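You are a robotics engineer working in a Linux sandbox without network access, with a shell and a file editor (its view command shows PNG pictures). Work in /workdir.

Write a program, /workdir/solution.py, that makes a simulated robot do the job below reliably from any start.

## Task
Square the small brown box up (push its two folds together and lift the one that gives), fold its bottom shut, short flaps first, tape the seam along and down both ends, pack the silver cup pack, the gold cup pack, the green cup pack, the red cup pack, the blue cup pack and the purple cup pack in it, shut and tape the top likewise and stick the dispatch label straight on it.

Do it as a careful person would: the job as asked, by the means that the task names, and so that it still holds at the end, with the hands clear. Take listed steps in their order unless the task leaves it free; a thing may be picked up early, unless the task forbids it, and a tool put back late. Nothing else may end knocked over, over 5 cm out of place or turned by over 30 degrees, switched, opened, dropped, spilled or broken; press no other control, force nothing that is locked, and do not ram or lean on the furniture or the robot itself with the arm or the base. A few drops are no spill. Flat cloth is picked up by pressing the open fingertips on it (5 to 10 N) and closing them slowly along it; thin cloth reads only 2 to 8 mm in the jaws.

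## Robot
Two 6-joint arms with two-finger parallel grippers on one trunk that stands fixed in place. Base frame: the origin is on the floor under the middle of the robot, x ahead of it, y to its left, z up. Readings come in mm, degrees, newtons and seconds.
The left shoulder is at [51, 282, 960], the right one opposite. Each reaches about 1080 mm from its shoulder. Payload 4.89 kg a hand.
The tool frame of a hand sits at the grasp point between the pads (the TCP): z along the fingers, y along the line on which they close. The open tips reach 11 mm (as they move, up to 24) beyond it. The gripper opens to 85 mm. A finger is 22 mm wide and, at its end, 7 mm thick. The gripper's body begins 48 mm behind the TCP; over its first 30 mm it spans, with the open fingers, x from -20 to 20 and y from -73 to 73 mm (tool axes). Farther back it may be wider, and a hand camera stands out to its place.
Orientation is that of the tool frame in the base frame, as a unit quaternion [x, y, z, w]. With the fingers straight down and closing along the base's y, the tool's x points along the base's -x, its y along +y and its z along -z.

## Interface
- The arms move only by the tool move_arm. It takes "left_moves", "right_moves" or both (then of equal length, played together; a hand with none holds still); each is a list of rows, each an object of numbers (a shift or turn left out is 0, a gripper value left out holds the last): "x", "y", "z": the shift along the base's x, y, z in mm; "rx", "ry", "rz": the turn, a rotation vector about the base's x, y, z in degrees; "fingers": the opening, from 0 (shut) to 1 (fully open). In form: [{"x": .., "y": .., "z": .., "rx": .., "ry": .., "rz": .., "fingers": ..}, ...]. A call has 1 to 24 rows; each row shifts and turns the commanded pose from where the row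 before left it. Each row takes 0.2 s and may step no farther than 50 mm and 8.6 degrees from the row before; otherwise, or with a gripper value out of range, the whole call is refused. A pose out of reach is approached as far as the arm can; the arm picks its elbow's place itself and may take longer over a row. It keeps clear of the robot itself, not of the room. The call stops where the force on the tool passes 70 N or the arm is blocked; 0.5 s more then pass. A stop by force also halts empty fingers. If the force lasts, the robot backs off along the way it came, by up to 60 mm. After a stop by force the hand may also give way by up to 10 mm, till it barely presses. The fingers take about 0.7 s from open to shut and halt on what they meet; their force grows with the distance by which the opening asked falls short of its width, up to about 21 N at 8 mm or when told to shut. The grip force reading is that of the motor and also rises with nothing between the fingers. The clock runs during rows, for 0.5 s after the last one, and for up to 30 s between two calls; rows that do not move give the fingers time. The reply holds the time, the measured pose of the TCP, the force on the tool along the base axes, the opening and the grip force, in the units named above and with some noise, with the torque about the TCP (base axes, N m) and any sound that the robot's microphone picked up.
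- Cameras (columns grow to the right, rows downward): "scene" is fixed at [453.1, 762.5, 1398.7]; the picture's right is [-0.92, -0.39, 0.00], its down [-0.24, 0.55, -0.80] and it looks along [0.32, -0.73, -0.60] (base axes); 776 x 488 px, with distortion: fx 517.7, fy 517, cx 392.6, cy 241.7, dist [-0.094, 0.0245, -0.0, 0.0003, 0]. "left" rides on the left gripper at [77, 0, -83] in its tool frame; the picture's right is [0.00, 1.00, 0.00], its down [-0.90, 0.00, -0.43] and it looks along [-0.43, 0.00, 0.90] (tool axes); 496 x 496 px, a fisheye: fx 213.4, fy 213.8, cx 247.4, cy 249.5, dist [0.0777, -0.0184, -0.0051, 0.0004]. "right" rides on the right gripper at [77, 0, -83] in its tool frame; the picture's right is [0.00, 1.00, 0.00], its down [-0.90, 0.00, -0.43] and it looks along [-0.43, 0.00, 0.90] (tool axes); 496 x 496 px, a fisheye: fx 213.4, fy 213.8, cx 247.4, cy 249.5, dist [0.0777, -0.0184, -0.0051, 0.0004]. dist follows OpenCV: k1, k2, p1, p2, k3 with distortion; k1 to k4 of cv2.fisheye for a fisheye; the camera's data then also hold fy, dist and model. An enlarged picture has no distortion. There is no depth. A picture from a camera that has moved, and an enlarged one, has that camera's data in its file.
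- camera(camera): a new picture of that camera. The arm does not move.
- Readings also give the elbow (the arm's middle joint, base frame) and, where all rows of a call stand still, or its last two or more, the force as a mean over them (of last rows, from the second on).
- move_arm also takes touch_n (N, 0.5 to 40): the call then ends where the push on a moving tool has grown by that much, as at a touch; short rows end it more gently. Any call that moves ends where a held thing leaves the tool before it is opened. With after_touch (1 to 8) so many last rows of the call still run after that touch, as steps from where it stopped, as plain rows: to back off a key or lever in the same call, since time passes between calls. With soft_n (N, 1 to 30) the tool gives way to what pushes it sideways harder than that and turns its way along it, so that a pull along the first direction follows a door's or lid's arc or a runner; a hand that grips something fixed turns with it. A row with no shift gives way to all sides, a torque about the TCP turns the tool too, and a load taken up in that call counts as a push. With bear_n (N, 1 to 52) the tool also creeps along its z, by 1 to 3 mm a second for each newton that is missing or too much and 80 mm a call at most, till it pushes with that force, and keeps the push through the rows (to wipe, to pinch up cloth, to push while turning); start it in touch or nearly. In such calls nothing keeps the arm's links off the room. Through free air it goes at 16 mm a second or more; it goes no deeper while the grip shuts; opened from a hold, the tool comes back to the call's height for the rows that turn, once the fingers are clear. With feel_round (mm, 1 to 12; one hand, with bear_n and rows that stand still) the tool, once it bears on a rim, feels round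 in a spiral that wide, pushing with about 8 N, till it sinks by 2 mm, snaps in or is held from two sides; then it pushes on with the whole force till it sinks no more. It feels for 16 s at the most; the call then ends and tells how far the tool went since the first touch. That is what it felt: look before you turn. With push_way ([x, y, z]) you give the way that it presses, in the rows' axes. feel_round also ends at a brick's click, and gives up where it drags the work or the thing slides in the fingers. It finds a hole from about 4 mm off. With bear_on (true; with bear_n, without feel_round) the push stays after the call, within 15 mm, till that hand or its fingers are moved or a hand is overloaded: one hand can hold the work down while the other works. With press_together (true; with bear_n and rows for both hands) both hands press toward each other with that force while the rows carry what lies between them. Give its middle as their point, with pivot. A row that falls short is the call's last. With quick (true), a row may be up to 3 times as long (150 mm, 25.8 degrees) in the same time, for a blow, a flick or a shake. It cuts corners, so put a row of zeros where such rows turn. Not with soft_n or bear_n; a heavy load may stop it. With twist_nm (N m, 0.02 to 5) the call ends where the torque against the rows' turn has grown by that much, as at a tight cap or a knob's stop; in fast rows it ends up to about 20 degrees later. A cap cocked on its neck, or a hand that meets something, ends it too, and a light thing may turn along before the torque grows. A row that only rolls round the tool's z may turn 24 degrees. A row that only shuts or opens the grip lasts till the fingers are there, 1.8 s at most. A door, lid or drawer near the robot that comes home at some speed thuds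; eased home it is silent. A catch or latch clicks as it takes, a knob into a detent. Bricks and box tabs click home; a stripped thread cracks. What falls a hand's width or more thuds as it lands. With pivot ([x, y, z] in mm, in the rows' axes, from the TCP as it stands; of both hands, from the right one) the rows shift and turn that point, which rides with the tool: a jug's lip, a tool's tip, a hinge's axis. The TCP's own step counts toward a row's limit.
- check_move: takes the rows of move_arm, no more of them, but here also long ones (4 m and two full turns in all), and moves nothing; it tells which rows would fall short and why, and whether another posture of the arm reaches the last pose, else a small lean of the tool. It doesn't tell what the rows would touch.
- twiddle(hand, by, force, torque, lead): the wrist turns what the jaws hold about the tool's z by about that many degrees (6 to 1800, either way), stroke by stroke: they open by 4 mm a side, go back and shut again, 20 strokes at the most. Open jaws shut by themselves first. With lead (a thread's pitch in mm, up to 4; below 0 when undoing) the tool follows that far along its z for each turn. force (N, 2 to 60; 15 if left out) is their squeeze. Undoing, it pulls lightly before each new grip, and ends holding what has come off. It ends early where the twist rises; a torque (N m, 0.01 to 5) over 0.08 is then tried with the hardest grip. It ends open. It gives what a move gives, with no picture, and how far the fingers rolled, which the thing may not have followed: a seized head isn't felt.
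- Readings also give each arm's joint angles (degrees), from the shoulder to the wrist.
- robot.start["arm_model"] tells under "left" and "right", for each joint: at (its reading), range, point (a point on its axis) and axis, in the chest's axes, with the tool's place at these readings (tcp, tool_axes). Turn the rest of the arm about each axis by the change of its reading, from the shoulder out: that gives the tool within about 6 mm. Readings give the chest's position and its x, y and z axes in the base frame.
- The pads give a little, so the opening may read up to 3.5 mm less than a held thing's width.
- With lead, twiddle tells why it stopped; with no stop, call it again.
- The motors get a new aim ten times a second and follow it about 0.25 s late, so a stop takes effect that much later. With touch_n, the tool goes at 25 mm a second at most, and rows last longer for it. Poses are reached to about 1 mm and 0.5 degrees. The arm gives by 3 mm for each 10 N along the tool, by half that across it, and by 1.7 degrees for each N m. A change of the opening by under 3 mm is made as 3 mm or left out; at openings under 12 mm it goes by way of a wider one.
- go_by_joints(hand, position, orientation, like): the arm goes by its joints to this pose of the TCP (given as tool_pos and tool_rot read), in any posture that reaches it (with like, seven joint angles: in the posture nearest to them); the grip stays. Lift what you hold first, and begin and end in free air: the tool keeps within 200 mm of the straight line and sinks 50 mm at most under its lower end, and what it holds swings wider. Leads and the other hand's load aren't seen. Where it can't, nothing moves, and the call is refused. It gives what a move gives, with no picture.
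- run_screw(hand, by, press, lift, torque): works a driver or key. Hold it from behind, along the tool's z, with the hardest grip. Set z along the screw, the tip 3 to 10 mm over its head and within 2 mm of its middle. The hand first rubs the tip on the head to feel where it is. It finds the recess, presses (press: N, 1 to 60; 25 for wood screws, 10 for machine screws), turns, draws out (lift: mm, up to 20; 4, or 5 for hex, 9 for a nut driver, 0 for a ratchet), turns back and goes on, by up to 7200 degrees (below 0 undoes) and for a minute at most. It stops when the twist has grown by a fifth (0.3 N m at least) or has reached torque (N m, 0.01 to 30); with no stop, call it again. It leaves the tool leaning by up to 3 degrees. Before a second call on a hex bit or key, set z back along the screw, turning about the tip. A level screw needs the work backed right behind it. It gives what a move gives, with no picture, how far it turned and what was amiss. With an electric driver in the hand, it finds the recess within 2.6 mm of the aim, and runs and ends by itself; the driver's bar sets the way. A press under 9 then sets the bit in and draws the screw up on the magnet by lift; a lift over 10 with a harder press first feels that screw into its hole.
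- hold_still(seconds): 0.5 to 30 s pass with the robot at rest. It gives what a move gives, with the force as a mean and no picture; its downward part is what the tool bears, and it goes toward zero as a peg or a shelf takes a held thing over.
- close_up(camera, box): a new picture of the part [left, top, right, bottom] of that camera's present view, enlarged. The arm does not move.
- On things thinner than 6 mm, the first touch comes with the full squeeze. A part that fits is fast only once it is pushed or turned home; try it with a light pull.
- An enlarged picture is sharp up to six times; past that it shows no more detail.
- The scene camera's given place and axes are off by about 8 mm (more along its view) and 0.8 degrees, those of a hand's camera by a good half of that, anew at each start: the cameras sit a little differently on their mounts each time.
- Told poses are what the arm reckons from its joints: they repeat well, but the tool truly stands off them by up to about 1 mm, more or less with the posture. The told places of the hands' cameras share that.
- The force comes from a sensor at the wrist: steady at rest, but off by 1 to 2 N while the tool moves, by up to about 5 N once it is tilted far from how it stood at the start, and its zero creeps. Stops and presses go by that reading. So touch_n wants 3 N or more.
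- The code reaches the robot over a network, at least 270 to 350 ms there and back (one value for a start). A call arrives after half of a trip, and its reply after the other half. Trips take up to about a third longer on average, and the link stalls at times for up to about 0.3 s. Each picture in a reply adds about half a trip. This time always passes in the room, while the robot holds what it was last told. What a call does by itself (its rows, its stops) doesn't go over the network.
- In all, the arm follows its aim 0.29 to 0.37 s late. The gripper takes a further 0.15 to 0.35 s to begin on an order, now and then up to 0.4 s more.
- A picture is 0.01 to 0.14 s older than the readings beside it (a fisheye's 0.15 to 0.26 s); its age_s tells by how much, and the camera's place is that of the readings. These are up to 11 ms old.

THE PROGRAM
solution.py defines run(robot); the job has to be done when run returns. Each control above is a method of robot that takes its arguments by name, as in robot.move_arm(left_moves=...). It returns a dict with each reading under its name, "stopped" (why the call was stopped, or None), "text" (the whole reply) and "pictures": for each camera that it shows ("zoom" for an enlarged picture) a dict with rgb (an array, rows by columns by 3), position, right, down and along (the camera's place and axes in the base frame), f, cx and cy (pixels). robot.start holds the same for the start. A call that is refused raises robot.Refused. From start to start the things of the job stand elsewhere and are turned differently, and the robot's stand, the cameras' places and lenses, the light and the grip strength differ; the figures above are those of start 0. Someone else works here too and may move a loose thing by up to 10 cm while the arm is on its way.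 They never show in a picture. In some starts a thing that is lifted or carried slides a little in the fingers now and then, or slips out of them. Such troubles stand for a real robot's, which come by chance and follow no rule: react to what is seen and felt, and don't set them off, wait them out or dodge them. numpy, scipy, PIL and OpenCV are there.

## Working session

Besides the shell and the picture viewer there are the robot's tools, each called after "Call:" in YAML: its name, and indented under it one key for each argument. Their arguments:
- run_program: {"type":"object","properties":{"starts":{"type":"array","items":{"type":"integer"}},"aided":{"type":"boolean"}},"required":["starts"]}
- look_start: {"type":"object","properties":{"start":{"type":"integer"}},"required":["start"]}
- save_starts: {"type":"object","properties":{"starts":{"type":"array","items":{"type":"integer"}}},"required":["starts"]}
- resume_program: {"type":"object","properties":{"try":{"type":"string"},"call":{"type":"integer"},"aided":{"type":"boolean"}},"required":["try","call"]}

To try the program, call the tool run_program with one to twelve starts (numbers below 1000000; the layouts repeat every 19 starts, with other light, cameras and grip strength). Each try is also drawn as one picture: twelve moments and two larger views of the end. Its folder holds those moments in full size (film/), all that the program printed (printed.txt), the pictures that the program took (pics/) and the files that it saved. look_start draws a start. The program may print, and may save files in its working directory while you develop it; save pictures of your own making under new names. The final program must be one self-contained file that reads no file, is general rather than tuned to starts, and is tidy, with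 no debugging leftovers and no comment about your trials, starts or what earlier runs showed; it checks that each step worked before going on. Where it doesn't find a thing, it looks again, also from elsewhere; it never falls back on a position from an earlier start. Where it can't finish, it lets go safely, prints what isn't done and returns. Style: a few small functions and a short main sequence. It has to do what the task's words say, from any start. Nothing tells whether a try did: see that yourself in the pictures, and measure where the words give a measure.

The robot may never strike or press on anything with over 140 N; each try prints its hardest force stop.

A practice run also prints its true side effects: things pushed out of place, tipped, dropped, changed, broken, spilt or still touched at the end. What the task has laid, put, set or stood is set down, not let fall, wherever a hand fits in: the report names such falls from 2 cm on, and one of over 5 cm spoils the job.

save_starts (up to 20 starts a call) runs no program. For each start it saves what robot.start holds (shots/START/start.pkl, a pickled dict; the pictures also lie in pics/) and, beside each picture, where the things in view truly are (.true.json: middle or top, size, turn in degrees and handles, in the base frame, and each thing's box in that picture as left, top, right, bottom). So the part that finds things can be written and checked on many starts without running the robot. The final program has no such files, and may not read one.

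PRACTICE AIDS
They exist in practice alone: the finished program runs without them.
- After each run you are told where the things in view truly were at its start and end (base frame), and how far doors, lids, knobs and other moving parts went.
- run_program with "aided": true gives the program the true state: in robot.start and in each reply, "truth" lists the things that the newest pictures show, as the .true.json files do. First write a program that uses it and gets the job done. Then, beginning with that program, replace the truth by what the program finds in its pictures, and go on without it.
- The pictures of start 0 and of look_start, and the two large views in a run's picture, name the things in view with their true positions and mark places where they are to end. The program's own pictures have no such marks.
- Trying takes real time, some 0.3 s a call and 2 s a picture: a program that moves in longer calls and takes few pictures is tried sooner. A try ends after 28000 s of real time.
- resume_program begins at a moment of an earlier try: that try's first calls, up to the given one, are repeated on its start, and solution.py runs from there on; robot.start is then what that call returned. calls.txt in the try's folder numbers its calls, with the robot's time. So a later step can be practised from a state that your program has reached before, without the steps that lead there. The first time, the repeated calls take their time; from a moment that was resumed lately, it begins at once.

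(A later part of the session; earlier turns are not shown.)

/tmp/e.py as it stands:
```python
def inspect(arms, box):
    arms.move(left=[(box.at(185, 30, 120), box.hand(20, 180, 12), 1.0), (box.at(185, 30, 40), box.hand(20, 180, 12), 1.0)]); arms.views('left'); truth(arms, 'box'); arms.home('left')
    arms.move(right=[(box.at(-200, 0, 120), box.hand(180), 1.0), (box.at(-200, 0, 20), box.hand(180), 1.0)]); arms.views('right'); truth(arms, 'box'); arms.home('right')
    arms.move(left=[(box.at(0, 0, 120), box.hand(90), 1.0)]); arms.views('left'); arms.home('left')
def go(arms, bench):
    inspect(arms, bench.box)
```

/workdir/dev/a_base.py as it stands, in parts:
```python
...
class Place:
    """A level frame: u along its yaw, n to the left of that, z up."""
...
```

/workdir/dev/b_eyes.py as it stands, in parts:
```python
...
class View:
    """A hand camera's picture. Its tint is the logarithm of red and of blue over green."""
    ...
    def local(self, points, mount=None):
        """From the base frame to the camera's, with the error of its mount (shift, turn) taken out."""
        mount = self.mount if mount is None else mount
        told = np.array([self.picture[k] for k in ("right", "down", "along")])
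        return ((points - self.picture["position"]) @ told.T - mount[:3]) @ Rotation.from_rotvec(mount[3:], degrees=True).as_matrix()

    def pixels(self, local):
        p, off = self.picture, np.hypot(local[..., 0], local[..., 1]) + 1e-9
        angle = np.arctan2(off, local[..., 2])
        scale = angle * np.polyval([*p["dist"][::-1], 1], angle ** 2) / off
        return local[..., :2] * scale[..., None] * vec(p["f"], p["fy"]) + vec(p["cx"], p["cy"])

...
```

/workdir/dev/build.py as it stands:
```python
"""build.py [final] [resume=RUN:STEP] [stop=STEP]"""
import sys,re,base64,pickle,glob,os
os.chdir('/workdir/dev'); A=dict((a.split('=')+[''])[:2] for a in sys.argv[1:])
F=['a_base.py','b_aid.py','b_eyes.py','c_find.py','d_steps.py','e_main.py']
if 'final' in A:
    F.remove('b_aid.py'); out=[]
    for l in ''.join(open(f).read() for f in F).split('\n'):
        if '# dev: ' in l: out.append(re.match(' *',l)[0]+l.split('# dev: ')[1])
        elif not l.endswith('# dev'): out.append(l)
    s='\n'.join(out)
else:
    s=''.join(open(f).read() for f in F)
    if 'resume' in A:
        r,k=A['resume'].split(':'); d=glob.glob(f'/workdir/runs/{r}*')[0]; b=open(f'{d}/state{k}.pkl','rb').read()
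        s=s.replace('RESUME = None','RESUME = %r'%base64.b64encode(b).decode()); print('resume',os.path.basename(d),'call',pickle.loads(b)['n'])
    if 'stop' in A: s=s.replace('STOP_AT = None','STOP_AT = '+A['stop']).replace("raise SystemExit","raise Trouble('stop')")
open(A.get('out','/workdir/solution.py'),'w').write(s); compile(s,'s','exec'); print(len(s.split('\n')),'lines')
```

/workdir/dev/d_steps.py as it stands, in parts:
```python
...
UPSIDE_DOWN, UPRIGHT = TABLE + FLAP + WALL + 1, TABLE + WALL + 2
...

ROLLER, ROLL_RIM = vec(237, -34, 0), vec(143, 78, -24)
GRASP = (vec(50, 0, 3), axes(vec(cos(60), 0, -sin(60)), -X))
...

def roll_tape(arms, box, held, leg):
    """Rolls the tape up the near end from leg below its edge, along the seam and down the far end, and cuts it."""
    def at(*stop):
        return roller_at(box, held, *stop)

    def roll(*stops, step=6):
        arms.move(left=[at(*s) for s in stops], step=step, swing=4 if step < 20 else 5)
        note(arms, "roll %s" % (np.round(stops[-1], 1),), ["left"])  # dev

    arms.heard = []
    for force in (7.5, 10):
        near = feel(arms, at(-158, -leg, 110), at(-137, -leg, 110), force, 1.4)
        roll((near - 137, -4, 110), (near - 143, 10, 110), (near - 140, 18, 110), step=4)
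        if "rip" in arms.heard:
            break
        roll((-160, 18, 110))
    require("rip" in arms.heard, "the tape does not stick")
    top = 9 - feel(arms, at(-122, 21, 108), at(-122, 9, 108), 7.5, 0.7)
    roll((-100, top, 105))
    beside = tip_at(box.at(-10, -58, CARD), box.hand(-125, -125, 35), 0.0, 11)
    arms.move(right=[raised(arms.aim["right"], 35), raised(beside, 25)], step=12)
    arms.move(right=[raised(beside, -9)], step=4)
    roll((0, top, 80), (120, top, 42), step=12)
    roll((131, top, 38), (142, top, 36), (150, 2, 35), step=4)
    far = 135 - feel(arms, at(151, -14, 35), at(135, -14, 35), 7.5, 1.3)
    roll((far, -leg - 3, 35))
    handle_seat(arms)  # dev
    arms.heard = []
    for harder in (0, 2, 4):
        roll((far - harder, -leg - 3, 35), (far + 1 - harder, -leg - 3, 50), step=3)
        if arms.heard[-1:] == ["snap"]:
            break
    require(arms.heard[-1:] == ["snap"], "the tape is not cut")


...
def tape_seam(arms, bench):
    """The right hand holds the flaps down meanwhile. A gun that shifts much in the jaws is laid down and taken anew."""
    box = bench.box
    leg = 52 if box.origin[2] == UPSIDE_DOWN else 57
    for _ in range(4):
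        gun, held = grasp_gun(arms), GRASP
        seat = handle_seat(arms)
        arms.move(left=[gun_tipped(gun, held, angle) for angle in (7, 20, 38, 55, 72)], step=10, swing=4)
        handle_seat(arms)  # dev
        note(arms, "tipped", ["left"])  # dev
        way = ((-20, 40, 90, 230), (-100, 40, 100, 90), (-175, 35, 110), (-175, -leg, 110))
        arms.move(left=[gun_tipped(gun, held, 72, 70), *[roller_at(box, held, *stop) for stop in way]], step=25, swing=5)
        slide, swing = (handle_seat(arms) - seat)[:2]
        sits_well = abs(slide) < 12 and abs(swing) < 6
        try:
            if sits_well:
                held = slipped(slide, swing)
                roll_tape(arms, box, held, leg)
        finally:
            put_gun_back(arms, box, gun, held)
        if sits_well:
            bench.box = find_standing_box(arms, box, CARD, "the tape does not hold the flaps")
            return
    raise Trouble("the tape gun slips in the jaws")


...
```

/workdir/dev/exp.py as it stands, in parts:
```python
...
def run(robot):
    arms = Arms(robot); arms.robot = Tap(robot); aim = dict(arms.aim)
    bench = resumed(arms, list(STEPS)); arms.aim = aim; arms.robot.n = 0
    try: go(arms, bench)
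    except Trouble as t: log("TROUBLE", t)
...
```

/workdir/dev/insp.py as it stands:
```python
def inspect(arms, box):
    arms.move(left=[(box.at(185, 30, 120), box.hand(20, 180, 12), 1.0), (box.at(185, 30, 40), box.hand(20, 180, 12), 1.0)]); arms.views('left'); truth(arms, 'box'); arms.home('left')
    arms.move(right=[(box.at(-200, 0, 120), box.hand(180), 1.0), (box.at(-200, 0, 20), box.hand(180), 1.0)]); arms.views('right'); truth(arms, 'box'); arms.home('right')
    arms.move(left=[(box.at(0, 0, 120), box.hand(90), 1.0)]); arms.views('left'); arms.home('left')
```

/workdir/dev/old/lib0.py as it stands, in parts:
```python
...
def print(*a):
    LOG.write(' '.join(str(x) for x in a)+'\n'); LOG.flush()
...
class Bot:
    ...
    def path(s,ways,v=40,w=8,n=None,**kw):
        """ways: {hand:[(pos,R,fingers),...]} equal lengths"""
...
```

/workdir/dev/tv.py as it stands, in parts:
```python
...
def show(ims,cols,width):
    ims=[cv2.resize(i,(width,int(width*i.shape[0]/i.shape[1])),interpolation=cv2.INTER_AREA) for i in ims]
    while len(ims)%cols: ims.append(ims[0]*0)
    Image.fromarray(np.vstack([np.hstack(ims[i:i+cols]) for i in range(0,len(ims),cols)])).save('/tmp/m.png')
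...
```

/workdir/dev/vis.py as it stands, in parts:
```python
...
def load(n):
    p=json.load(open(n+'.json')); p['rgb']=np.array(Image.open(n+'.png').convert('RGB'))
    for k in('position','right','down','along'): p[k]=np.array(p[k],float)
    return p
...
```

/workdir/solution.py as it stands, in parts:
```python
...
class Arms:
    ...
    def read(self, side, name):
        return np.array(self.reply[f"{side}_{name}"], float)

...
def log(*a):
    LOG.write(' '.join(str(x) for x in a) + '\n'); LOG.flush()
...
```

Call:
resume_program:
  try: "041_start26"
  call: 180
  aided: true

```text
start 26: the program ran to its end; ended at 421 s after 12 calls; force stops 0; side effects: none; picture: runs/047_start26/film.png
truly, at the start (base frame, mm): small brown box middle [765.0, 290.0, 742.0], turned -90.0 degrees; silver cup pack middle [660.0, -95.0, 774.0], turned -99.0 degrees; small brown box inside top [720.0, 290.0, 833.0], turned -90.0 degrees; gold cup pack middle [747.0, -85.0, 774.0], turned 149.0 degrees; green cup pack middle [865.0, -61.0, 774.0], turned -81.0 degrees; red cup pack middle [624.0, -207.0, 774.0], turned 36.0 degrees; blue cup pack middle [744.0, -206.0, 774.0], turned -19.0 degrees; purple cup pack middle [825.0, -215.0, 774.0], turned -81.0 degrees; dispatch label middle [940.0, -130.0, 815.0], turned -90.0 degrees; small brown box back bottom flap middle [669.0, 110.0, 752.0], turned to 0.0 degrees (shut 90.0, open 0.0); small brown box right bottom flap middle [673.0, 70.0, 745.0], turned to -0.0 degrees (shut 90.0, open 0.0); small brown box front bottom flap middle [669.0, 290.0, 742.0], turned to 0.0 degrees (shut 90.0, open 0.0); small brown box left bottom flap middle [673.0, 330.0, 749.0], turned to 0.0 degrees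 (shut 90.0, open 0.0); small brown box back wall middle [765.0, 110.0, 752.0], turned to 178.0 degrees (shut 90.0, open 0.0); small brown box right wall middle [765.0, 70.0, 745.0], turned to 2.0 degrees (shut 90.0, open 0.0); small brown box left wall middle [765.0, 330.0, 749.0], turned to 2.0 degrees (shut 90.0, open 0.0)
truly, at the end (base frame, mm): small brown box middle [652.0, 224.0, 881.0], turned -142.0 degrees; silver cup pack middle [660.0, -95.0, 774.0], turned -99.0 degrees; small brown box inside top [708.0, 151.0, 926.0], turned -142.0 degrees; gold cup pack middle [747.0, -85.0, 774.0], turned 149.0 degrees; green cup pack middle [865.0, -61.0, 774.0], turned -81.0 degrees; red cup pack middle [624.0, -207.0, 774.0], turned 36.0 degrees; blue cup pack middle [744.0, -206.0, 774.0], turned -19.0 degrees; purple cup pack middle [825.0, -215.0, 774.0], turned -81.0 degrees; dispatch label middle [940.0, -130.0, 815.0], turned -90.0 degrees; small brown box right bottom flap middle [639.0, 96.0, 926.0], turned to 93.1 degrees (shut 90.0, open 0.0); small brown box right wall middle [602.0, 69.0, 881.0], turned to 88.7 degrees (shut 90.0, open 0.0); small brown box front bottom flap middle [680.0, 188.0, 932.0], turned to 90.3 degrees (shut 90.0, open 0.0); small brown box back bottom flap middle [733.0, 112.0, 932.0], turned to 90.4 degrees (shut 90.0, open 0.0); small brown box left bottom flap middle [774.0, 203.0, 925.0], turned to 94.0 degrees (shut 90.0, open 0.0); small brown box back wall middle [761.0, 76.0, 881.0], turned to 91.3 degrees (shut 90.0, open 0.0); small brown box left wall middle [811.0, 230.0, 881.0], turned to 88.7 degrees (shut 90.0, open 0.0)
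truly, parts that move: small brown box back bottom flap turns from 90 (shut) to 0 (open) degrees: 0 at the start, 0 to 90.4 on the way, 90.4 at the end; small brown box right bottom flap turns from 90 (shut) to 0 (open) degrees: -0 at the start, -0.1 to 155.3 on the way, 93.1 at the end; small brown box front bottom flap turns from 90 (shut) to 0 (open) degrees: 0 at the start, -0.3 to 90.4 on the way, 90.3 at the end; small brown box left bottom flap turns from 90 (shut) to 0 (open) degrees: 0 at the start, -2.8 to 156.7 on the way, 94 at the end; small brown box back wall turns from 90 (shut) to 0 (open) degrees: 178 at the start, 45 to 178 on the way, 91.3 at the end; small brown box right wall turns from 90 (shut) to 0 (open) degrees: 2 at the start, 2 to 135 on the way, 88.7 at the end; small brown box left wall turns from 90 (shut) to 0 (open) degrees: 2 at the start, 2 to 135 on the way, 88.7 at the end; small brown box back top flap turns from 90 (shut) to 0 (open) degrees: 0 at the start, 0 to 0.6 on the way, 0.6 at the end
```

```bash
cd /workdir/dev; ls ../runs/047_start26/pics; cat ../runs/047_start26/log.txt | cut -c1-200; cat pic.py
```

```text
219_right.json
219_right.png
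223_left.json
223_left.png
227_right.json
227_right.png
231_left.json
231_left.png
     T#3 bbf=90 bw=91 fbf=90 lbf=94 ltf=-0 lw=89 rbf=93 | in [708.0, 151.0, 926.0] -142.0 | front [652.0, 224.0, 881.0] -142.0 90
     T#7 bbf=90 btf=1 bw=91 fbf=90 rbf=93 rtf=-0 rw=89 | in [708.0, 151.0, 926.0] -142.0 | front [652.0, 224.0, 881.0] -142.0 90
#!/usr/bin/env python3
"""pic.py RUN call... -> paths of the pictures of these calls"""
import sys,glob,os
def pics(run):
    d=glob.glob(f'/workdir/runs/{run}*')[0]
    calls=[int(l.split()[0]) for l in open(d+'/calls.txt') if l.split()[-1] in('camera','close_up')]
    fs=sorted((f for f in glob.glob(d+'/pics/*.png') if not os.path.basename(f).startswith('000')),key=lambda f:int(os.path.basename(f).split('_')[0]))
    return dict(zip(calls[-len(fs):],fs))
if __name__=='__main__':
    P=pics(sys.argv[1]); print(*([P[int(c)] for c in sys.argv[2:]] or [f'{k}:{os.path.basename(v)}' for k,v in P.items()]))
```

```bash
cd /workdir/dev; cat > ends.py <<'E'
"""ends.py RUN x y z yaw STATE_RUN [k]: rectified end walls and top from the inspect() pictures (the last k=3)"""
from tv import *
import pickle,glob,os
run=sys.argv[1]; box=Place(*map(float,sys.argv[2:6])); st=pickle.load(open(glob.glob(f'/workdir/runs/{sys.argv[6]}*/state1.pkl')[0],'rb'))
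fs=sorted(glob.glob(f'/workdir/runs/{run}/pics/*.png'),key=lambda f:int(os.path.basename(f).split('_')[0]))[-3:]; ims=[]
for f,kind in zip(fs,'fnt'):
    side='left' if 'left' in f else 'right'; v=View(vis.load(f[:-4]),side,st['mount'][side],st['cast'][side])
    a,b=np.meshgrid(np.arange(-110,110,.4),np.arange(20,-110,-.4)) if kind!='t' else np.meshgrid(np.arange(-145,145,.53),np.arange(100,-100,-.615))
    L=np.dstack([0*a+133.6,a,b]) if kind=='f' else np.dstack([0*a-133.6,-a,b]) if kind=='n' else np.dstack([a,b,0*a+2])
    im=cv2.remap(np.asarray(v.picture['rgb']),v.pixels(v.local(box.origin+L@box.R.T)).astype(np.float32),None,cv2.INTER_CUBIC); im=np.clip(im*(150/np.percentile(im,80)),0,255).astype(np.uint8)
    if kind!='t':
        for z in range(0,-101,-10): y=int((20-z)/.4); cv2.line(im,(185,y),(205,y),(255,255,255),1); cv2.putText(im,str(z),(150,y+4),0,.4,(255,255,255))
        cv2.line(im,(275,0),(275,30),(255,255,255),1)
    ims.append(cv2.resize(im,(550,325)))
show(ims,3,550)
E
OMP_NUM_THREADS=1 ./py ends.py 047_start26 706.5 150 932 38 041_start26
```

```text
(no output)
```

View /tmp/m.png

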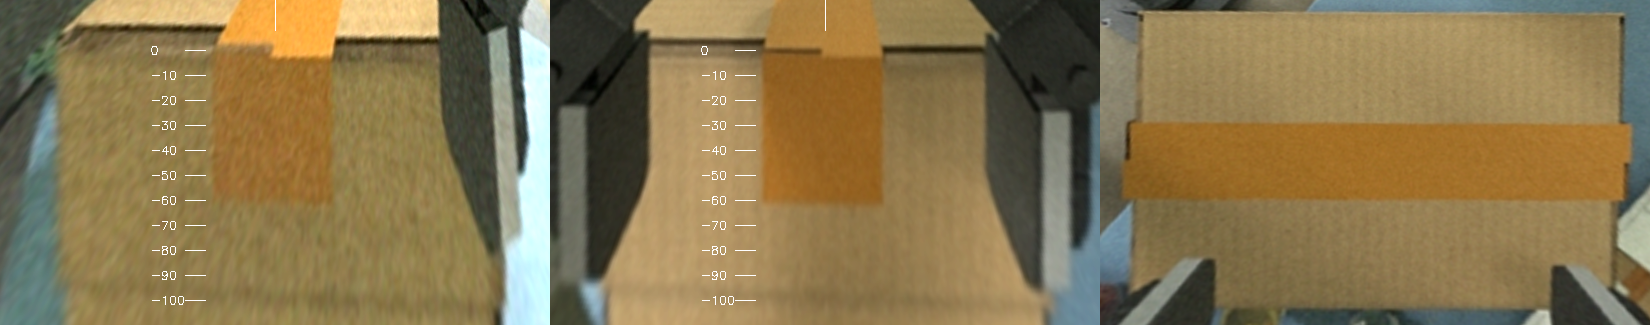

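```bash
cd /workdir/dev
python3 - <<'E'
s=open('d_steps.py').read()
s=s.replace('''def roll_tape(arms, box, held, leg):
    """Rolls the tape up the near end from leg below its edge, along the seam and down the far end, and cuts it."""''','''def roll_tape(arms, box, held):
    """Rolls the tape up the near end, along the seam and down the far end, and cuts it."""''')
s=s.replace("at(-158, -leg, 110), at(-137, -leg, 110)","at(-158, -LEG, 110), at(-137, -LEG, 110)")
s=s.replace('''    roll((far, -leg - 3, 35))
''','''    low = -LEG + (142 - far)  # the wall swings the roller down by as much as it pushes it out
    roll((far, low, 35))
''')
s=s.replace("roll((far - harder, -leg - 3, 35), (far + 1 - harder, -leg - 3, 50), step=3)","roll((far - harder, low, 35), (far + 1 - harder, low, 50), step=3)")
s=s.replace('''    leg = 52 if box.origin[2] == UPSIDE_DOWN else 57
''','')
s=s.replace("(-175, -leg, 110))","(-175, -LEG, 110))").replace("roll_tape(arms, box, held, leg)","roll_tape(arms, box, held)")
s=s.replace("ROLLER, ROLL_RIM = vec","LEG = 44\nROLLER, ROLL_RIM = vec")
s=s.replace('''    for harder in (0, 2, 4):''','''    for harder in (0, 2, 4):''')
open('d_steps.py','w').write(s)
E
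grep -n "leg" d_steps.py
cat insp.py > /tmp/e.py; cat >> /tmp/e.py <<'E'
def go(arms, bench):
    tape_seam(arms, bench)
    inspect(arms, bench.box)
    log(bench.box.origin, bench.box.yaw)
E
sed -i 's/bench = resumed(arms, list(STEPS)); arms.aim = aim; arms.robot.n = 0/bench = resumed(arms, list(STEPS)); arms.aim = arms.aim if KEEP else aim; arms.robot.n = 0/' exp.py
sed -i "s/^s=open('\/workdir\/solution.py').read()+'\\\\n'+/s=open('\/workdir\/solution.py').read()+'\\\\nKEEP=%d\\\\n'%(len(sys.argv)>4)+/" exp.py; cat exp.py
python3 exp.py 041_start38 3 /tmp/e.py keep
```

```text
"""exp.py RUN STEP file : solution.py = dev build + file (which defines go(arms, bench)); for resume_program at any call"""
import sys,subprocess
subprocess.run(['python3','/workdir/dev/build.py',f'resume={sys.argv[1]}:{sys.argv[2]}'])
s=open('/workdir/solution.py').read()+'\nKEEP=%d\n'%(len(sys.argv)>4)+open(sys.argv[3]).read()+'''
def run(robot):
    arms = Arms(robot); arms.robot = Tap(robot); aim = dict(arms.aim)
    bench = resumed(arms, list(STEPS)); arms.aim = arms.aim if KEEP else aim; arms.robot.n = 0
    try: go(arms, bench)
    except Trouble as t: log("TROUBLE", t)
'''
open('/workdir/solution.py','w').write(s)
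resume 041_start38 call 113
1282 lines
```

Call:
resume_program:
  try: "041_start38"
  call: 113
  aided: true

```text
start 38: the program ran to its end; ended at 433 s after 78 calls; force stops 0; side effects: none; picture: runs/048_start38/film.png
truly, at the start (base frame, mm): small brown box middle [687.0, 269.0, 742.0], turned -75.0 degrees; silver cup pack middle [686.0, -85.0, 774.0], turned 174.0 degrees; small brown box inside top [644.0, 258.0, 833.0], turned -75.0 degrees; gold cup pack middle [975.0, -240.0, 774.0], turned 172.0 degrees; green cup pack middle [842.0, -99.0, 774.0], turned -93.0 degrees; red cup pack middle [664.0, -228.0, 774.0], turned -95.0 degrees; blue cup pack middle [749.0, -203.0, 774.0], turned -81.0 degrees; purple cup pack middle [829.0, -188.0, 774.0], turned -62.0 degrees; dispatch label middle [962.0, -104.0, 815.0], turned -86.0 degrees; small brown box front bottom flap middle [594.0, 245.0, 742.0], turned to 0.0 degrees (shut 90.0, open 0.0); small brown box left bottom flap middle [588.0, 284.0, 749.0], turned to 0.0 degrees (shut 90.0, open 0.0); small brown box back bottom flap middle [640.0, 71.0, 752.0], turned to 0.0 degrees (shut 90.0, open 0.0); small brown box left wall middle [677.0, 308.0, 749.0], turned to 2.0 degrees (shut 90.0, open 0.0); small brown box back wall middle [733.0, 95.0, 752.0], turned to 178.0 degrees (shut 90.0, open 0.0); small brown box left top flap middle [767.0, 332.0, 749.0], turned to 0.0 degrees (shut 90.0, open 0.0); small brown box front top flap middle [781.0, 294.0, 742.0], turned to 0.0 degrees (shut 90.0, open 0.0)
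truly, at the end (base frame, mm): small brown box middle [650.0, 225.0, 881.0], turned -143.0 degrees; silver cup pack middle [686.0, -85.0, 774.0], turned 174.0 degrees; small brown box inside top [705.0, 151.0, 926.0], turned -143.0 degrees; gold cup pack middle [975.0, -240.0, 774.0], turned 172.0 degrees; green cup pack middle [842.0, -99.0, 774.0], turned -93.0 degrees; red cup pack middle [664.0, -228.0, 774.0], turned -95.0 degrees; blue cup pack middle [749.0, -203.0, 774.0], turned -81.0 degrees; purple cup pack middle [829.0, -188.0, 774.0], turned -62.0 degrees; dispatch label middle [962.0, -104.0, 815.0], turned -86.0 degrees; small brown box right bottom flap middle [635.0, 98.0, 925.0], turned to 94.0 degrees (shut 90.0, open 0.0); small brown box right wall middle [599.0, 72.0, 881.0], turned to 89.1 degrees (shut 90.0, open 0.0); small brown box front bottom flap middle [678.0, 188.0, 932.0], turned to 90.2 degrees (shut 90.0, open 0.0); small brown box back bottom flap middle [731.0, 113.0, 932.0], turned to 90.4 degrees (shut 90.0, open 0.0); small brown box left bottom flap middle [773.0, 202.0, 926.0], turned to 92.3 degrees (shut 90.0, open 0.0); small brown box back wall middle [758.0, 76.0, 881.0], turned to 90.9 degrees (shut 90.0, open 0.0); small brown box left wall middle [810.0, 229.0, 881.0], turned to 89.1 degrees (shut 90.0, open 0.0)
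truly, parts that move: small brown box front bottom flap turns from 90 (shut) to 0 (open) degrees: 0 at the start, -0.1 to 90.4 on the way, 90.2 at the end; small brown box left bottom flap turns from 90 (shut) to 0 (open) degrees: 0 at the start, -1.6 to 153.4 on the way, 92.3 at the end; small brown box back bottom flap turns from 90 (shut) to 0 (open) degrees: 0 at the start, 0 to 90.4 on the way, 90.4 at the end; small brown box left wall turns from 90 (shut) to 0 (open) degrees: 2 at the start, 2 to 135 on the way, 89.1 at the end; small brown box back wall turns from 90 (shut) to 0 (open) degrees: 178 at the start, 45 to 178 on the way, 90.9 at the end; small brown box left top flap turns from 90 (shut) to 0 (open) degrees: 0 at the start, 0 to 0 on the way, 0 at the end; small brown box front top flap turns from 90 (shut) to 0 (open) degrees: 0 at the start, 0 to 1.7 on the way, 0.4 at the end; small brown box back top flap turns from 90 (shut) to 0 (open) degrees: 0 at the start, -0.1 to 1.5 on the way, 1.2 at the end
```

```bash
cd /workdir/dev; cut -c1-150 ../runs/048_start38/log.txt | grep -v "T#\|locate"; OMP_NUM_THREADS=1 ./py ends.py 048_start38 705 150.5 932 37 041_start38; python3 exp.py 041_start24 7 /tmp/e.py keep
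```

```text
   seat [ 0.   0.1  0.7 -0.3] 0.87 grip 19.7 true h[1.4 0.  0.6] c[ 1.2 -0.1  0.5] swing -0.1
   seat [-0.1  0.2 -0.  -0.2] 0.84 grip 19.3 true h[ 1.9 -0.2  1.5] c[1.8 0.2 0.1] swing -0.9
tipped #14 t=289 | l e[0. 0. 0.] F[2.8,-1.0,-1.6] w22.0
   seat [-0.7 -0.7 -1.  -0.2] 0.76 grip 19.9 true h[ 2.  -0.4  1. ] c[ 1.9 -0.  -0.1] swing -0.7
   ! #21 move_arm 307.6 heard: rip
   feel -3 2.8
   feel 0 3.9
   feel 3 4.6
   ! #28 move_arm 320.1 heard: rip
roll [-133.   18.  110.] #28 t=320 | l e[ 0.4 -0.5 -0.3] F[1.0,-0.3,-4.9] w22.0
   feel -3 4.3
   ! #33 move_arm 327.6 heard: rip
   ! #34 move_arm 329.8 heard: rip
roll [-100.     9.8  105. ] #34 t=330 | l e[-0.7  0.2  0.6] F[0.2,-0.5,3.3] w22.4
   ! #37 move_arm 340.5 heard: rip, rip, rip
   ! #38 move_arm 345.1 heard: rip, rip
roll [120.    9.8  42. ] #38 t=345 | l e[ 0.9  0.4 -0.5] F[0.7,-1.1,-1.0] w22.0
roll [150   2  35] #39 t=349 | l e[ 1.3  0.8 -1. ] F[1.2,-0.7,-4.1] w22.0
   feel -3 3.4
   feel 0 3.4
   ! #46 move_arm 359.4 heard: rip
   feel 3 4.3
   ! #49 move_arm 363.9 heard: rip
roll [127.9 -29.9  35. ] #49 t=364 | l e[ 2.5  2.3 -0.1] F[4.4,1.5,-3.1] w24.1
   seat [-0.9  1.2 -0.   5.1] 0.73 grip 19.9 true h[0.5 4.1 0.2] c[ 1.9 -3.5  0.9] swing 0.4
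   ! #52 move_arm 370.8 heard: snap
roll [128.9 -29.9  50. ] #52 t=371 | l e[-0.4 -1.  -0.7] F[4.8,1.7,-5.8] w25.5
   seat [-2.6 -1.9  0.8 -0.1] 0.91 grip 19.7 true h[3.4 0.1 2.2] c[ 3.4  0.4 -0.2] swing -1.5
   box standing_shape [704.7 149.1  37.  190. ] 0.91
[704.7 149.1 932. ] 37.00392930901626
resume 041_start24 call 387
1282 lines
```

View /tmp/m.png

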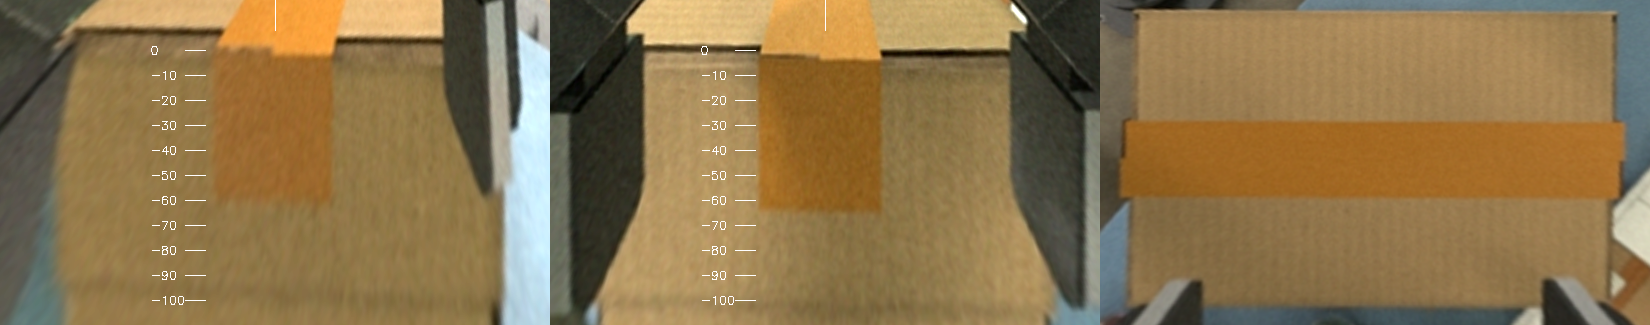

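Call:
resume_program:
  try: "041_start24"
  call: 387
  aided: true

```text
start 24: the program ran to its end; ended at 956 s after 79 calls; force stops 0; side effects: none; picture: runs/049_start24/film.png
truly, at the start (base frame, mm): small brown box middle [752.0, 251.0, 742.0], turned -90.0 degrees; silver cup pack middle [703.0, -103.0, 774.0], turned -166.0 degrees; small brown box inside top [707.0, 251.0, 833.0], turned -90.0 degrees; gold cup pack middle [838.0, -208.0, 774.0], turned 6.0 degrees; green cup pack middle [844.0, -101.0, 774.0], turned -126.0 degrees; red cup pack middle [675.0, -177.0, 774.0], turned -2.0 degrees; blue cup pack middle [740.0, -262.0, 774.0], turned -75.0 degrees; purple cup pack middle [838.0, -293.0, 774.0], turned -32.0 degrees; dispatch label middle [1008.0, -129.0, 815.0], turned -85.0 degrees; small brown box front bottom flap middle [655.0, 250.0, 742.0], turned to 0.0 degrees (shut 90.0, open 0.0); small brown box left bottom flap middle [659.0, 290.0, 749.0], turned to 0.0 degrees (shut 90.0, open 0.0); small brown box back bottom flap middle [657.0, 70.0, 752.0], turned to 0.0 degrees (shut 90.0, open 0.0); small brown box left wall middle [751.0, 291.0, 749.0], turned to 2.0 degrees (shut 90.0, open 0.0); small brown box back wall middle [753.0, 71.0, 752.0], turned to 178.0 degrees (shut 90.0, open 0.0); small brown box left top flap middle [844.0, 292.0, 749.0], turned to 0.0 degrees (shut 90.0, open 0.0); small brown box front top flap middle [848.0, 252.0, 742.0], turned to 0.0 degrees (shut 90.0, open 0.0)
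truly, at the end (base frame, mm): small brown box middle [651.0, 222.0, 792.0], turned 36.0 degrees; dispatch label middle [1008.0, -129.0, 815.0], turned -85.0 degrees; small brown box left top flap middle [636.0, 98.0, 839.0], turned to 90.0 degrees (shut 90.0, open 0.0); small brown box front top flap middle [678.0, 185.0, 843.0], turned to 90.1 degrees (shut 90.0, open 0.0); small brown box left wall middle [599.0, 70.0, 792.0], turned to 89.1 degrees (shut 90.0, open 0.0); small brown box back top flap middle [734.0, 111.0, 843.0], turned to 90.3 degrees (shut 90.0, open 0.0); small brown box right top flap middle [776.0, 198.0, 837.0], turned to 92.7 degrees (shut 90.0, open 0.0); small brown box back wall middle [761.0, 74.0, 792.0], turned to 90.9 degrees (shut 90.0, open 0.0); red tape gun middle [761.0, 534.0, 769.0], turned -14.0 degrees; small brown box right wall middle [813.0, 225.0, 792.0], turned to 89.1 degrees (shut 90.0, open 0.0)
truly, parts that move: small brown box front bottom flap turns from 90 (shut) to 0 (open) degrees: 0 at the start, 0 to 90.4 on the way, 90 at the end; small brown box left bottom flap turns from 90 (shut) to 0 (open) degrees: 0 at the start, -2.8 to 155.2 on the way, 89.7 at the end; small brown box back bottom flap turns from 90 (shut) to 0 (open) degrees: 0 at the start, 0 to 90.4 on the way, 90 at the end; small brown box left wall turns from 90 (shut) to 0 (open) degrees: 2 at the start, 2 to 135 on the way, 89.1 at the end; small brown box back wall turns from 90 (shut) to 0 (open) degrees: 178 at the start, 45 to 178 on the way, 90.9 at the end; small brown box left top flap turns from 90 (shut) to 0 (open) degrees: 0 at the start, 0 to 104.2 on the way, 90 at the end; small brown box front top flap turns from 90 (shut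) to 0 (open) degrees: 0 at the start, 0 to 90.5 on the way, 90.1 at the end; small brown box back top flap turns from 90 (shut) to 0 (open) degrees: 0 at the start, -0.5 to 90.3 on the way, 90.3 at the end
```

```bash
cd /workdir/dev; cut -c1-150 ../runs/049_start24/log.txt | grep -v "T#\|locate"; for s in 27 29; do echo "--- $s"; sed -n '/STEP 5/,$p' ../runs/041_start$s/log.txt | grep -B12 -A14 "thud" | cut -c1-170; done
```

```text
   seat [ 0.3 -1.3  0.1 -0.6] 0.9 grip 20.2 true h[ 1.9 -0.7 -0.4] c[ 1.8  0.2 -0.5] swing -0.1
   seat [ 0.9  0.1 -0.7 -0.3] 0.88 grip 21.2 true h[ 2.  -0.3 -0.5] c[ 2.2 -0.1 -0.4] swing 0.1
tipped #13 t=812 | l e[0. 0. 0.] F[-1.8,-2.7,1.5] w22.0
   seat [-0.3 -0.7 -1.  -0.1] 0.93 grip 20.8 true h[ 2.8 -0.6 -0.7] c[ 2.5  0.3 -0.5] swing 0.1
   feel -3 2.7
   feel 0 3.1
   ! #24 move_arm 834.6 heard: rip
   feel 3 3.9
   feel 6 4.5
   ! #28 move_arm 839.8 heard: snap, rip
   ! #29 move_arm 844.1 heard: snap, rip, rip
roll [-129.7   18.   110. ] #29 t=844 | l e[-0.6 -0.4 -0.5] F[-0.2,-0.7,-5.6] w22.0
   ! #33 hold_still 849.9 heard: rip
   feel -3 4.5
   ! #35 move_arm 853.3 heard: rip
roll [-100.     9.9  105. ] #35 t=853 | l e[-0.4 -0.2  1.4] F[-0.9,-1.8,1.2] w22.0
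   ! #38 move_arm 863.8 heard: rip, rip, rip
   ! #39 move_arm 868.4 heard: rip, rip
roll [120.    9.9  42. ] #39 t=868 | l e[-1.6 -0.1 -0.1] F[-1.4,-3.2,-2.5] w22.4
   ! #40 move_arm 872.4 heard: rip
roll [150   2  35] #40 t=872 | l e[-0.4 -0.3 -0.6] F[-1.0,-2.9,-6.1] w22.0
   ! #43 move_arm 877.0 heard: rip
   feel -3 3.3
   feel 0 4.0
   feel 3 4.1
   ! #50 move_arm 886.2 heard: rip
roll [127.6 -29.6  35. ] #50 t=886 | l e[ 0.8  1.9 -0. ] F[2.4,-0.2,-4.9] w24.8
   seat [-1.1  2.5 -2.7  6.8] 0.83 grip 20.4 true h[ 2.4  6.3 -1.2] c[ 3.9 -4.5  1.5] swing 1.6
   ! #53 move_arm 892.8 heard: snap
roll [128.6 -29.6  50. ] #53 t=893 | l e[ 0.6 -0.  -0.3] F[2.3,0.5,-7.7] w26.0
   seat [-2.  -1.5 -0.1 -0.5] 0.87 grip 20.8 true h[ 4.1 -0.2  0. ] c[ 4.2 -0.3  0.4] swing 0.2
   box standing_shape [703.8 146.4  35.8 102. ] 0.96
[703.8 146.4 843. ] 35.83793866568499
--- 27
   sag 0 0.88 true [ 0.7 -0.2 -0.2] t0
   sag 0 0.98 true [-0.5  0.1 -0.6] t1
   ! #285 move_arm 609.2 stopped in row 9 (right hand): the force on the tool changed by as much as was asked; the 
set #285 t=609 | r e[0. 0. 0.] F[-0.6,0.1,-0.7] w48.4
   snap red #289
     T#289 red cup pack [628.0, 130.0, 781.0] -71.0 0
   cup blue [ 781. -174.  803.] 0.82
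     T#293 blue cup pack [780.0, -174.0, 774.0] -89.0 0
   cup blue [ 782. -173.  803.] 0.83
     T#296 blue cup pack [780.0, -174.0, 774.0] -89.0 0
cup, way (205, 10) #299 t=634 | r e[-0.2 -0.2  0.8] F[0.7,-0.1,1.0] w49.1
   sag 0 0.81 true [-1.1 -0.1 -1.3] t0
   ! #303 move_arm 640.7 heard: thud stopped in row 10 (right hand): the held thing left the tool; the commanded pose is now th
   ! #304 move_arm 642.0 heard: thud, thud
   sag 0 0.36 true [ -82.   200.1 -205.5] t0
   cup blue [ 605. -243.  803.] 0.23
   cup blue [ 603. -245.  803.] 0.21
TROUBLE the blue cup pack is not to be seen
     T#327 bbf=90 btf=1 bw=92 ftf=0 ltf=0 rtf=0 rw=88 | in None None | front [709.0, 222.0, 792.0] -1.0 90
--- 29
   sag 0 0.95 true [ 1.3 -0.1 -0.2] t0
   sag 0 1.0 true [ 0.9  1.2 -0.5] t0
set #325 t=661 | r e[ 0.1 -0.3  0.9] F[0.2,0.1,3.1] w49.1
   snap blue #329
     T#329 blue cup pack [651.0, 181.0, 781.0] 19.0 0
   cup purple [ 767. -183.  803.] 0.93
     T#333 purple cup pack [769.0, -183.0, 774.0] 3.0 0
   cup purple [ 767. -183.  803.] 0.84
     T#336 purple cup pack [769.0, -183.0, 774.0] 3.0 0
cup, way (205, 10) #339 t=682 | r e[-0.1  0.3  0.4] F[0.9,0.4,2.0] w49.1
   sag 0 0.89 true [ 1.2 -0.3  0.1] t0
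   sag 0 0.89 true [ 1.6  0.8 -0.2] t1
   ! #346 move_arm 693.2 heard: thud stopped in row 9 (right hand): the held thing left the tool; the commanded pose is now the
   sag 4 0.22 true [-27.9  51.9 -99.3] t0
   cup purple [694.   1. 803.] 0.3
   cup purple [694.   2. 803.] 0.38
TROUBLE the purple cup pack is not to be seen
     T#370 btf=0 bw=91 ftf=1 ltf=0 rtf=0 rw=89 | in None None | front [708.0, 222.0, 792.0] -1.0 90
```

```bash
cd /workdir/dev; sed -i 's/^LEG = 44/LEG = 40/' d_steps.py
cat ../runs/041_start*/log.txt | grep "sag" | awk '{print $2}' | sort | uniq -c; cat ../runs/041_start*/log.txt | grep "  sag" | awk '$2!=0' | head; grep -c "thud" ../runs/038*/log.txt ../runs/041*/log.txt | grep -v ":0"; sed -n '/STEP 0/,/STEP 7/p' ../runs/041_start21/log.txt | grep "STEP\|seat" | cut -c1-120; cat mock.py | head -70; python3 -c "
import json;print([t for t in json.load(open('/workdir/shots/1/pics/000_right.true.json'.replace('/pics','/pics'))) if 'cup' in str(t)][:1])" 2>&1 | tail -1; ls ../shots/1 ../shots/1/* | head -20
```

```text
    205 0
      1 12
      6 4
   sag 4 0.88 true [-0.2  0.1 -1. ] t1
   sag 4 0.95 true [-2.  -1.  -0.8] t0
   sag 12 1.0 true [  1.7  -0.5 -13. ] t0
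   sag 4 0.91 true [-0.3 -0.3 -0.1] t1
   sag 4 1.0 true [ 0.1 -0.2 -3.5] t0
   sag 4 0.22 true [-27.9  51.9 -99.3] t0
   sag 4 0.7 true [-3.3 -2.6 -0.2] t10
../runs/038_start28/log.txt:1
../runs/041_start27/log.txt:2
../runs/041_start29/log.txt:1
== STEP 0 square the box up #37 t=71
== STEP 1 stand it bottom up #68 t=142
== STEP 2 fold the bottom shut #95 t=200
== STEP 3 tape the bottom #113 t=253
   seat [0. 0. 0. 0.] 0.0 grip 24.7 true h[-3.7 -0.2  0.4] c[-2.7 -0.7  0.5] swing 0.0
   seat [ 0. -0.  0. -0.] 0.18 grip 24.5 true h[-3.2 -0.4  0.2] c[-3.1 -0.9 -0.5] swing -0.4
   seat [0. 0. 0. 0.] 0.0 grip 24.8 true h[-3.4  0.2  1. ] c[-3.3  0.5 -0.5] swing -0.9
   seat [0. 0. 0. 0.] 0.0 grip 24.4 true h[-3.2 -0.2  1.1] c[-3.3 -0.6 -0.3] swing -0.9
   seat [ 0.  0.  0. -0.] 0.53 grip 25.3 true h[-2.2 -0.3  0.4] c[-2.2 -0.8  0.2] swing -0.1
   seat [-0.3  3.6  1.4  0.9] 0.5 grip 24.5 true h[-2.4 -0.5 -4.2] c[-2.  -0.  -2.3] swing 1.1
   seat [-0.   1.   1.1 -0.2] 0.51 grip 24.6 true h[-1.3  0.1 -1.2] c[-1.3  0.3 -3.7] swing -1.6
   seat [-0.7  3.3  0.2  2.1] 0.62 grip 24.9 true h[-1.1  2.9 -3.6] c[-0.3 -1.3 -2.6] swing 0.6
   seat [ 0.   2.6 -0.9 -0.6] 0.6 grip 24.6 true h[-0.4 -0.5 -3.3] c[-0.5 -0.6 -2.2] swing 0.7
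== STEP 4 turn the box over #203 t=446
== STEP 5 pack the cup packs #222 t=490
== STEP 6 fold the top shut #385 t=771
== STEP 7 tape the top #420 t=863
import numpy as np,sys,pickle,re
from scipy.spatial.transform import Rotation as Rot
from kin import ARM
def caps(h,q,width=85):
    p,R,P,Ax=ARM[h].fk(q); z=R[:,2]; W=p-242*z; n=P[4]-P[3]; n/=np.linalg.norm(n)
    hw=50+width*0.14
    return {'upper':(P[1],P[2]+131*n,60),'elbow':(P[2]+160*n,P[2],62),'fore':(P[2],P[3],45),'w1':(P[3]-15*n,P[4],45),
      'w2':(P[4]-(W-P[4])*0.15,W,45),'w3':(W-15*z,p-118*z,42),'palm':(p-72*z-R[:,1]*(hw-10),p-72*z+R[:,1]*(hw-10),22),
      'f1':(p-50*z+R[:,1]*(hw-8),p+10*z+R[:,1]*(width/2+3),11),'f2':(p-50*z-R[:,1]*(hw-8),p+10*z-R[:,1]*(width/2+3),11),
      'cam':(p+R@[40,0,-115],p+R@[84,0,-98],22)}
def segd(a,b,c,d):
    t=np.linspace(0,1,14)[:,None]; X=a+(b-a)*t; v=d-c; s=np.clip((X-c)@v/(v@v),0,1)[:,None]
    return np.linalg.norm(X-c-s*v,axis=1).min()
def boxd(a,b,lo,hi,fr=None):
    X=a+(b-a)*np.linspace(0,1,10)[:,None]
    if fr is not None: X=(X-fr.origin)@fr.R
    return np.linalg.norm(np.maximum(0,np.maximum(lo-X,X-hi)),axis=1).min()
def clear(qs,ws,obst):
    C={h:caps(h,qs[h],ws[h]) for h in qs}; out=[]
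    for n,(a,b,r) in C['left'].items():
        for m,(c,d,s) in C['right'].items(): out.append((segd(a,b,c,d)-r-s,'L%s/R%s'%(n,m)))
    for h in C:
        for n,(a,b,r) in C[h].items():
            if n in('w3','palm','cam','f1','f2'):
                for m in('fore','upper'): c,d,s=C[h][m]; out.append((segd(a,b,c,d)-r-s,'%s%s/%s'%(h[0].upper(),n,m)))
            if n in('f1','f2'): continue
            for m,(lo,hi,*fr) in obst.items(): out.append((boxd(a,b,np.array(lo),np.array(hi),*fr)-r,'%s%s/%s'%(h[0].upper(),n,m)))
    return sorted(out)
OBST={'table':([575,-340,700],[1250,800,740]),'cups':([590,-300,740],[950,-30,808])}
class Refused(Exception): pass
class Mock:
    Refused=Refused
    def __init__(s,q=None):
        s.q=q or {'left':np.array([3.6,14.7,85.1,99.9,90,3.6]),'right':np.array([-2.5,1,95.9,97,89.9,-2.5])}
        s.cmd={h:ARM[h].fk(s.q[h])[:2] for h in s.q}; s.w={h:85. for h in s.q}; s.t=0; s.n=0; s.obst=dict(OBST)
        s.start=s.read(); s.start['arm_model']=pickle.load(open('/workdir/shots/0/start.pkl','rb'))['arm_model']
    def read(s):
        r={'stopped':None,'text':'','time_s':s.t,'pictures':{}}
        for h in s.q:
            p,R=ARM[h].fk(s.q[h])[:2]; r[h+'_tool_pos']=p.round(1).tolist(); r[h+'_tool_rot']=Rot.from_matrix(R).as_quat().tolist()
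            r[h+'_contact_force']=[0,0,0]; r[h+'_ft_torque']=[0,0,0]; r[h+'_gripper_width']=s.w[h]; r[h+'_grip_force']=0; r[h+'_joint angles']=np.insert(s.q[h],2,0).tolist()
        return r
    def move_arm(s,left_moves=None,right_moves=None,**kw):
        s.n+=1; rows={h:m for h,m in(('left',left_moves),('right',right_moves)) if m}; worst=(1e9,''); err={h:0 for h in rows}; step=dict(err); s5={h:1 for h in rows}; q3={h:[999,0] for h in rows}
        N=len(next(iter(rows.values())))
        for i in range(N):
            for h in rows:
                r=rows[h][i]; p,R=s.cmd[h]; g=lambda *k:np.array([r.get(a,0) for a in k],float)
                s.cmd[h]=(p+g('x','y','z'),Rot.from_rotvec(g('rx','ry','rz'),degrees=True).as_matrix()@R)
                if 'fingers' in r: s.w[h]=85*r['fingers']
                q,e=ARM[h].ik(*s.cmd[h],s.q[h]); err[h]=max(err[h],e); step[h]=max(step[h],np.abs(q-s.q[h]).max()); s.q[h]=q; q3[h]=[min(q3[h][0],q[2]),max(q3[h][1],q[2])]; s5[h]=min(s5[h],abs(np.sin(np.radians(q[4]))))
            if i%2==0 or i==N-1: worst=min(worst,clear(s.q,s.w,s.obst)[0])
        s.t+=0.2*N+0.9
        print(s.n,*['%s p%s q%s step%.0f s5=%.2f e%.0f..%.0f%s'%(h[0],s.cmd[h][0].round().astype(int),s.q[h].round().astype(int),step[h],s5[h],*q3[h],' SHORT %.0f'%err[h] if err[h]>1 else '') for h in rows],'clear %.0f %s'%worst)
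        return s.read()
    def hold_still(s,seconds): return s.read()
    def camera(s,camera): return {'pictures':{camera:{'rgb':np.zeros((4,4,3),np.uint8)}},'stopped':None}
    def close_up(s,camera,box): return {'pictures':{'zoom':{'rgb':np.zeros((4,4,3),np.uint8)}},'stopped':None}
def from_text(L,R): return {'left':np.array(L,float),'right':np.array(R,float)}
if __name__=='__main__':
    import os; os.makedirs('/tmp/mock',exist_ok=True); os.chdir('/tmp/mock')
    g={}; exec(open('/workdir/solution.py').read(),g); m=Mock()
    if 'MOCK_START' in g:
        for h,(p,R) in g['MOCK_START'].items(): m.q[h]=ARM[h].ik(np.array(p,float),R,m.q[h],200)[0]
        m=Mock(m.q)
    g['run'](m)
[]
../shots/1/start.pkl

../shots/1:
pics
start.pkl

../shots/1/pics:
000_left.json
000_left.png
000_left.true.json
000_right.json
000_right.png
000_right.true.json
000_scene.json
000_scene.png
000_scene.true.json
```

```bash
cd /workdir/dev; grep -B6 -A6 "thud" ../runs/038_start28/log.txt | cut -c1-200; grep -B5 -A6 "sag 12" ../runs/041_start*/log.txt | cut -c1-160; python3 -c "
import json
from PIL import Image
T=json.load(open('/workdir/shots/1/pics/000_right.true.json')); T=T if isinstance(T,list) else list(T.values())[0]
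print([t for t in T if 'cup' in str(t)][:2])
ims=[Image.open(f'/workdir/shots/{s}/pics/000_right.png').crop((0,40,330,330)).resize((660,580),Image.BICUBIC) for s in (1,5)]
m=Image.new('RGB',(1320,580)); [m.paste(i,(660*k,0)) for k,i in enumerate(ims)]; m.save('/tmp/m.png')"
```

```text
   cup green [907. -69. 803.] 0.94
     T#248 green cup pack [907.0, -69.0, 774.0] -82.0 0
cup, way (215, 10) #250 t=536 | r e[ 3.9 -1.9  2.3] F[-0.1,0.0,2.5] w45.1
   ! #251 move_arm 536.5 stopped in row 1 (right hand): the held thing left the tool; the commanded pose is now the
   rim 0.34
     T#256 green cup pack [721.0, 81.0, 976.0] 153.0 0
   ! #257 move_arm 551.9 heard: thud
   cup green [ 509. -198.  803.] -0.46
   cup green [ 898. -251.  803.] -0.55
TROUBLE the green cup pack is not to be seen
     T#276 bbf=90 btf=1 bw=91 ftf=0 ltf=1 rtf=0 | in None None | front [709.0, 223.0, 792.0] 1.0 90
../runs/041_start21/log.txt-   cup blue [ 723. -109.  803.] 0.89
../runs/041_start21/log.txt-     T#329 blue cup pack [721.0, -110.0, 774.0] 126.0 0
../runs/041_start21/log.txt-cup, way (205, 10) #332 t=682 | r e[0.3 0.4 0.8] F[-0.1,-0.3,1.0] w49.3
../runs/041_start21/log.txt-   sag 0 0.84 true [-2.1 -1.2 -0.2] t0
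../runs/041_start21/log.txt-   sag 4 0.95 true [-2.  -1.  -0.8] t0
../runs/041_start21/log.txt:   sag 12 1.0 true [  1.7  -0.5 -13. ] t0
../runs/041_start21/log.txt-   ! #343 move_arm 703.6 stopped in row 12 (right hand): the force on the tool changed by as much as was asked; the
../runs/041_start21/log.txt-set #343 t=704 | r e[0. 0. 0.] F[0.0,0.1,-0.4] w48.7
../runs/041_start21/log.txt-   snap blue #347
../runs/041_start21/log.txt-     T#347 blue cup pack [698.0, 146.0, 778.0] -78.0 0
../runs/041_start21/log.txt-   cup purple [ 811. -123.  803.] 0.89
../runs/041_start21/log.txt-     T#351 purple cup pack [811.0, -124.0, 774.0] -24.0 0Traceback (most recent call last):
  File "<string>", line 5, in <module>
    print([t for t in T if 'cup' in str(t)][:2])
                      ^
TypeError: 'float' object is not iterable
```

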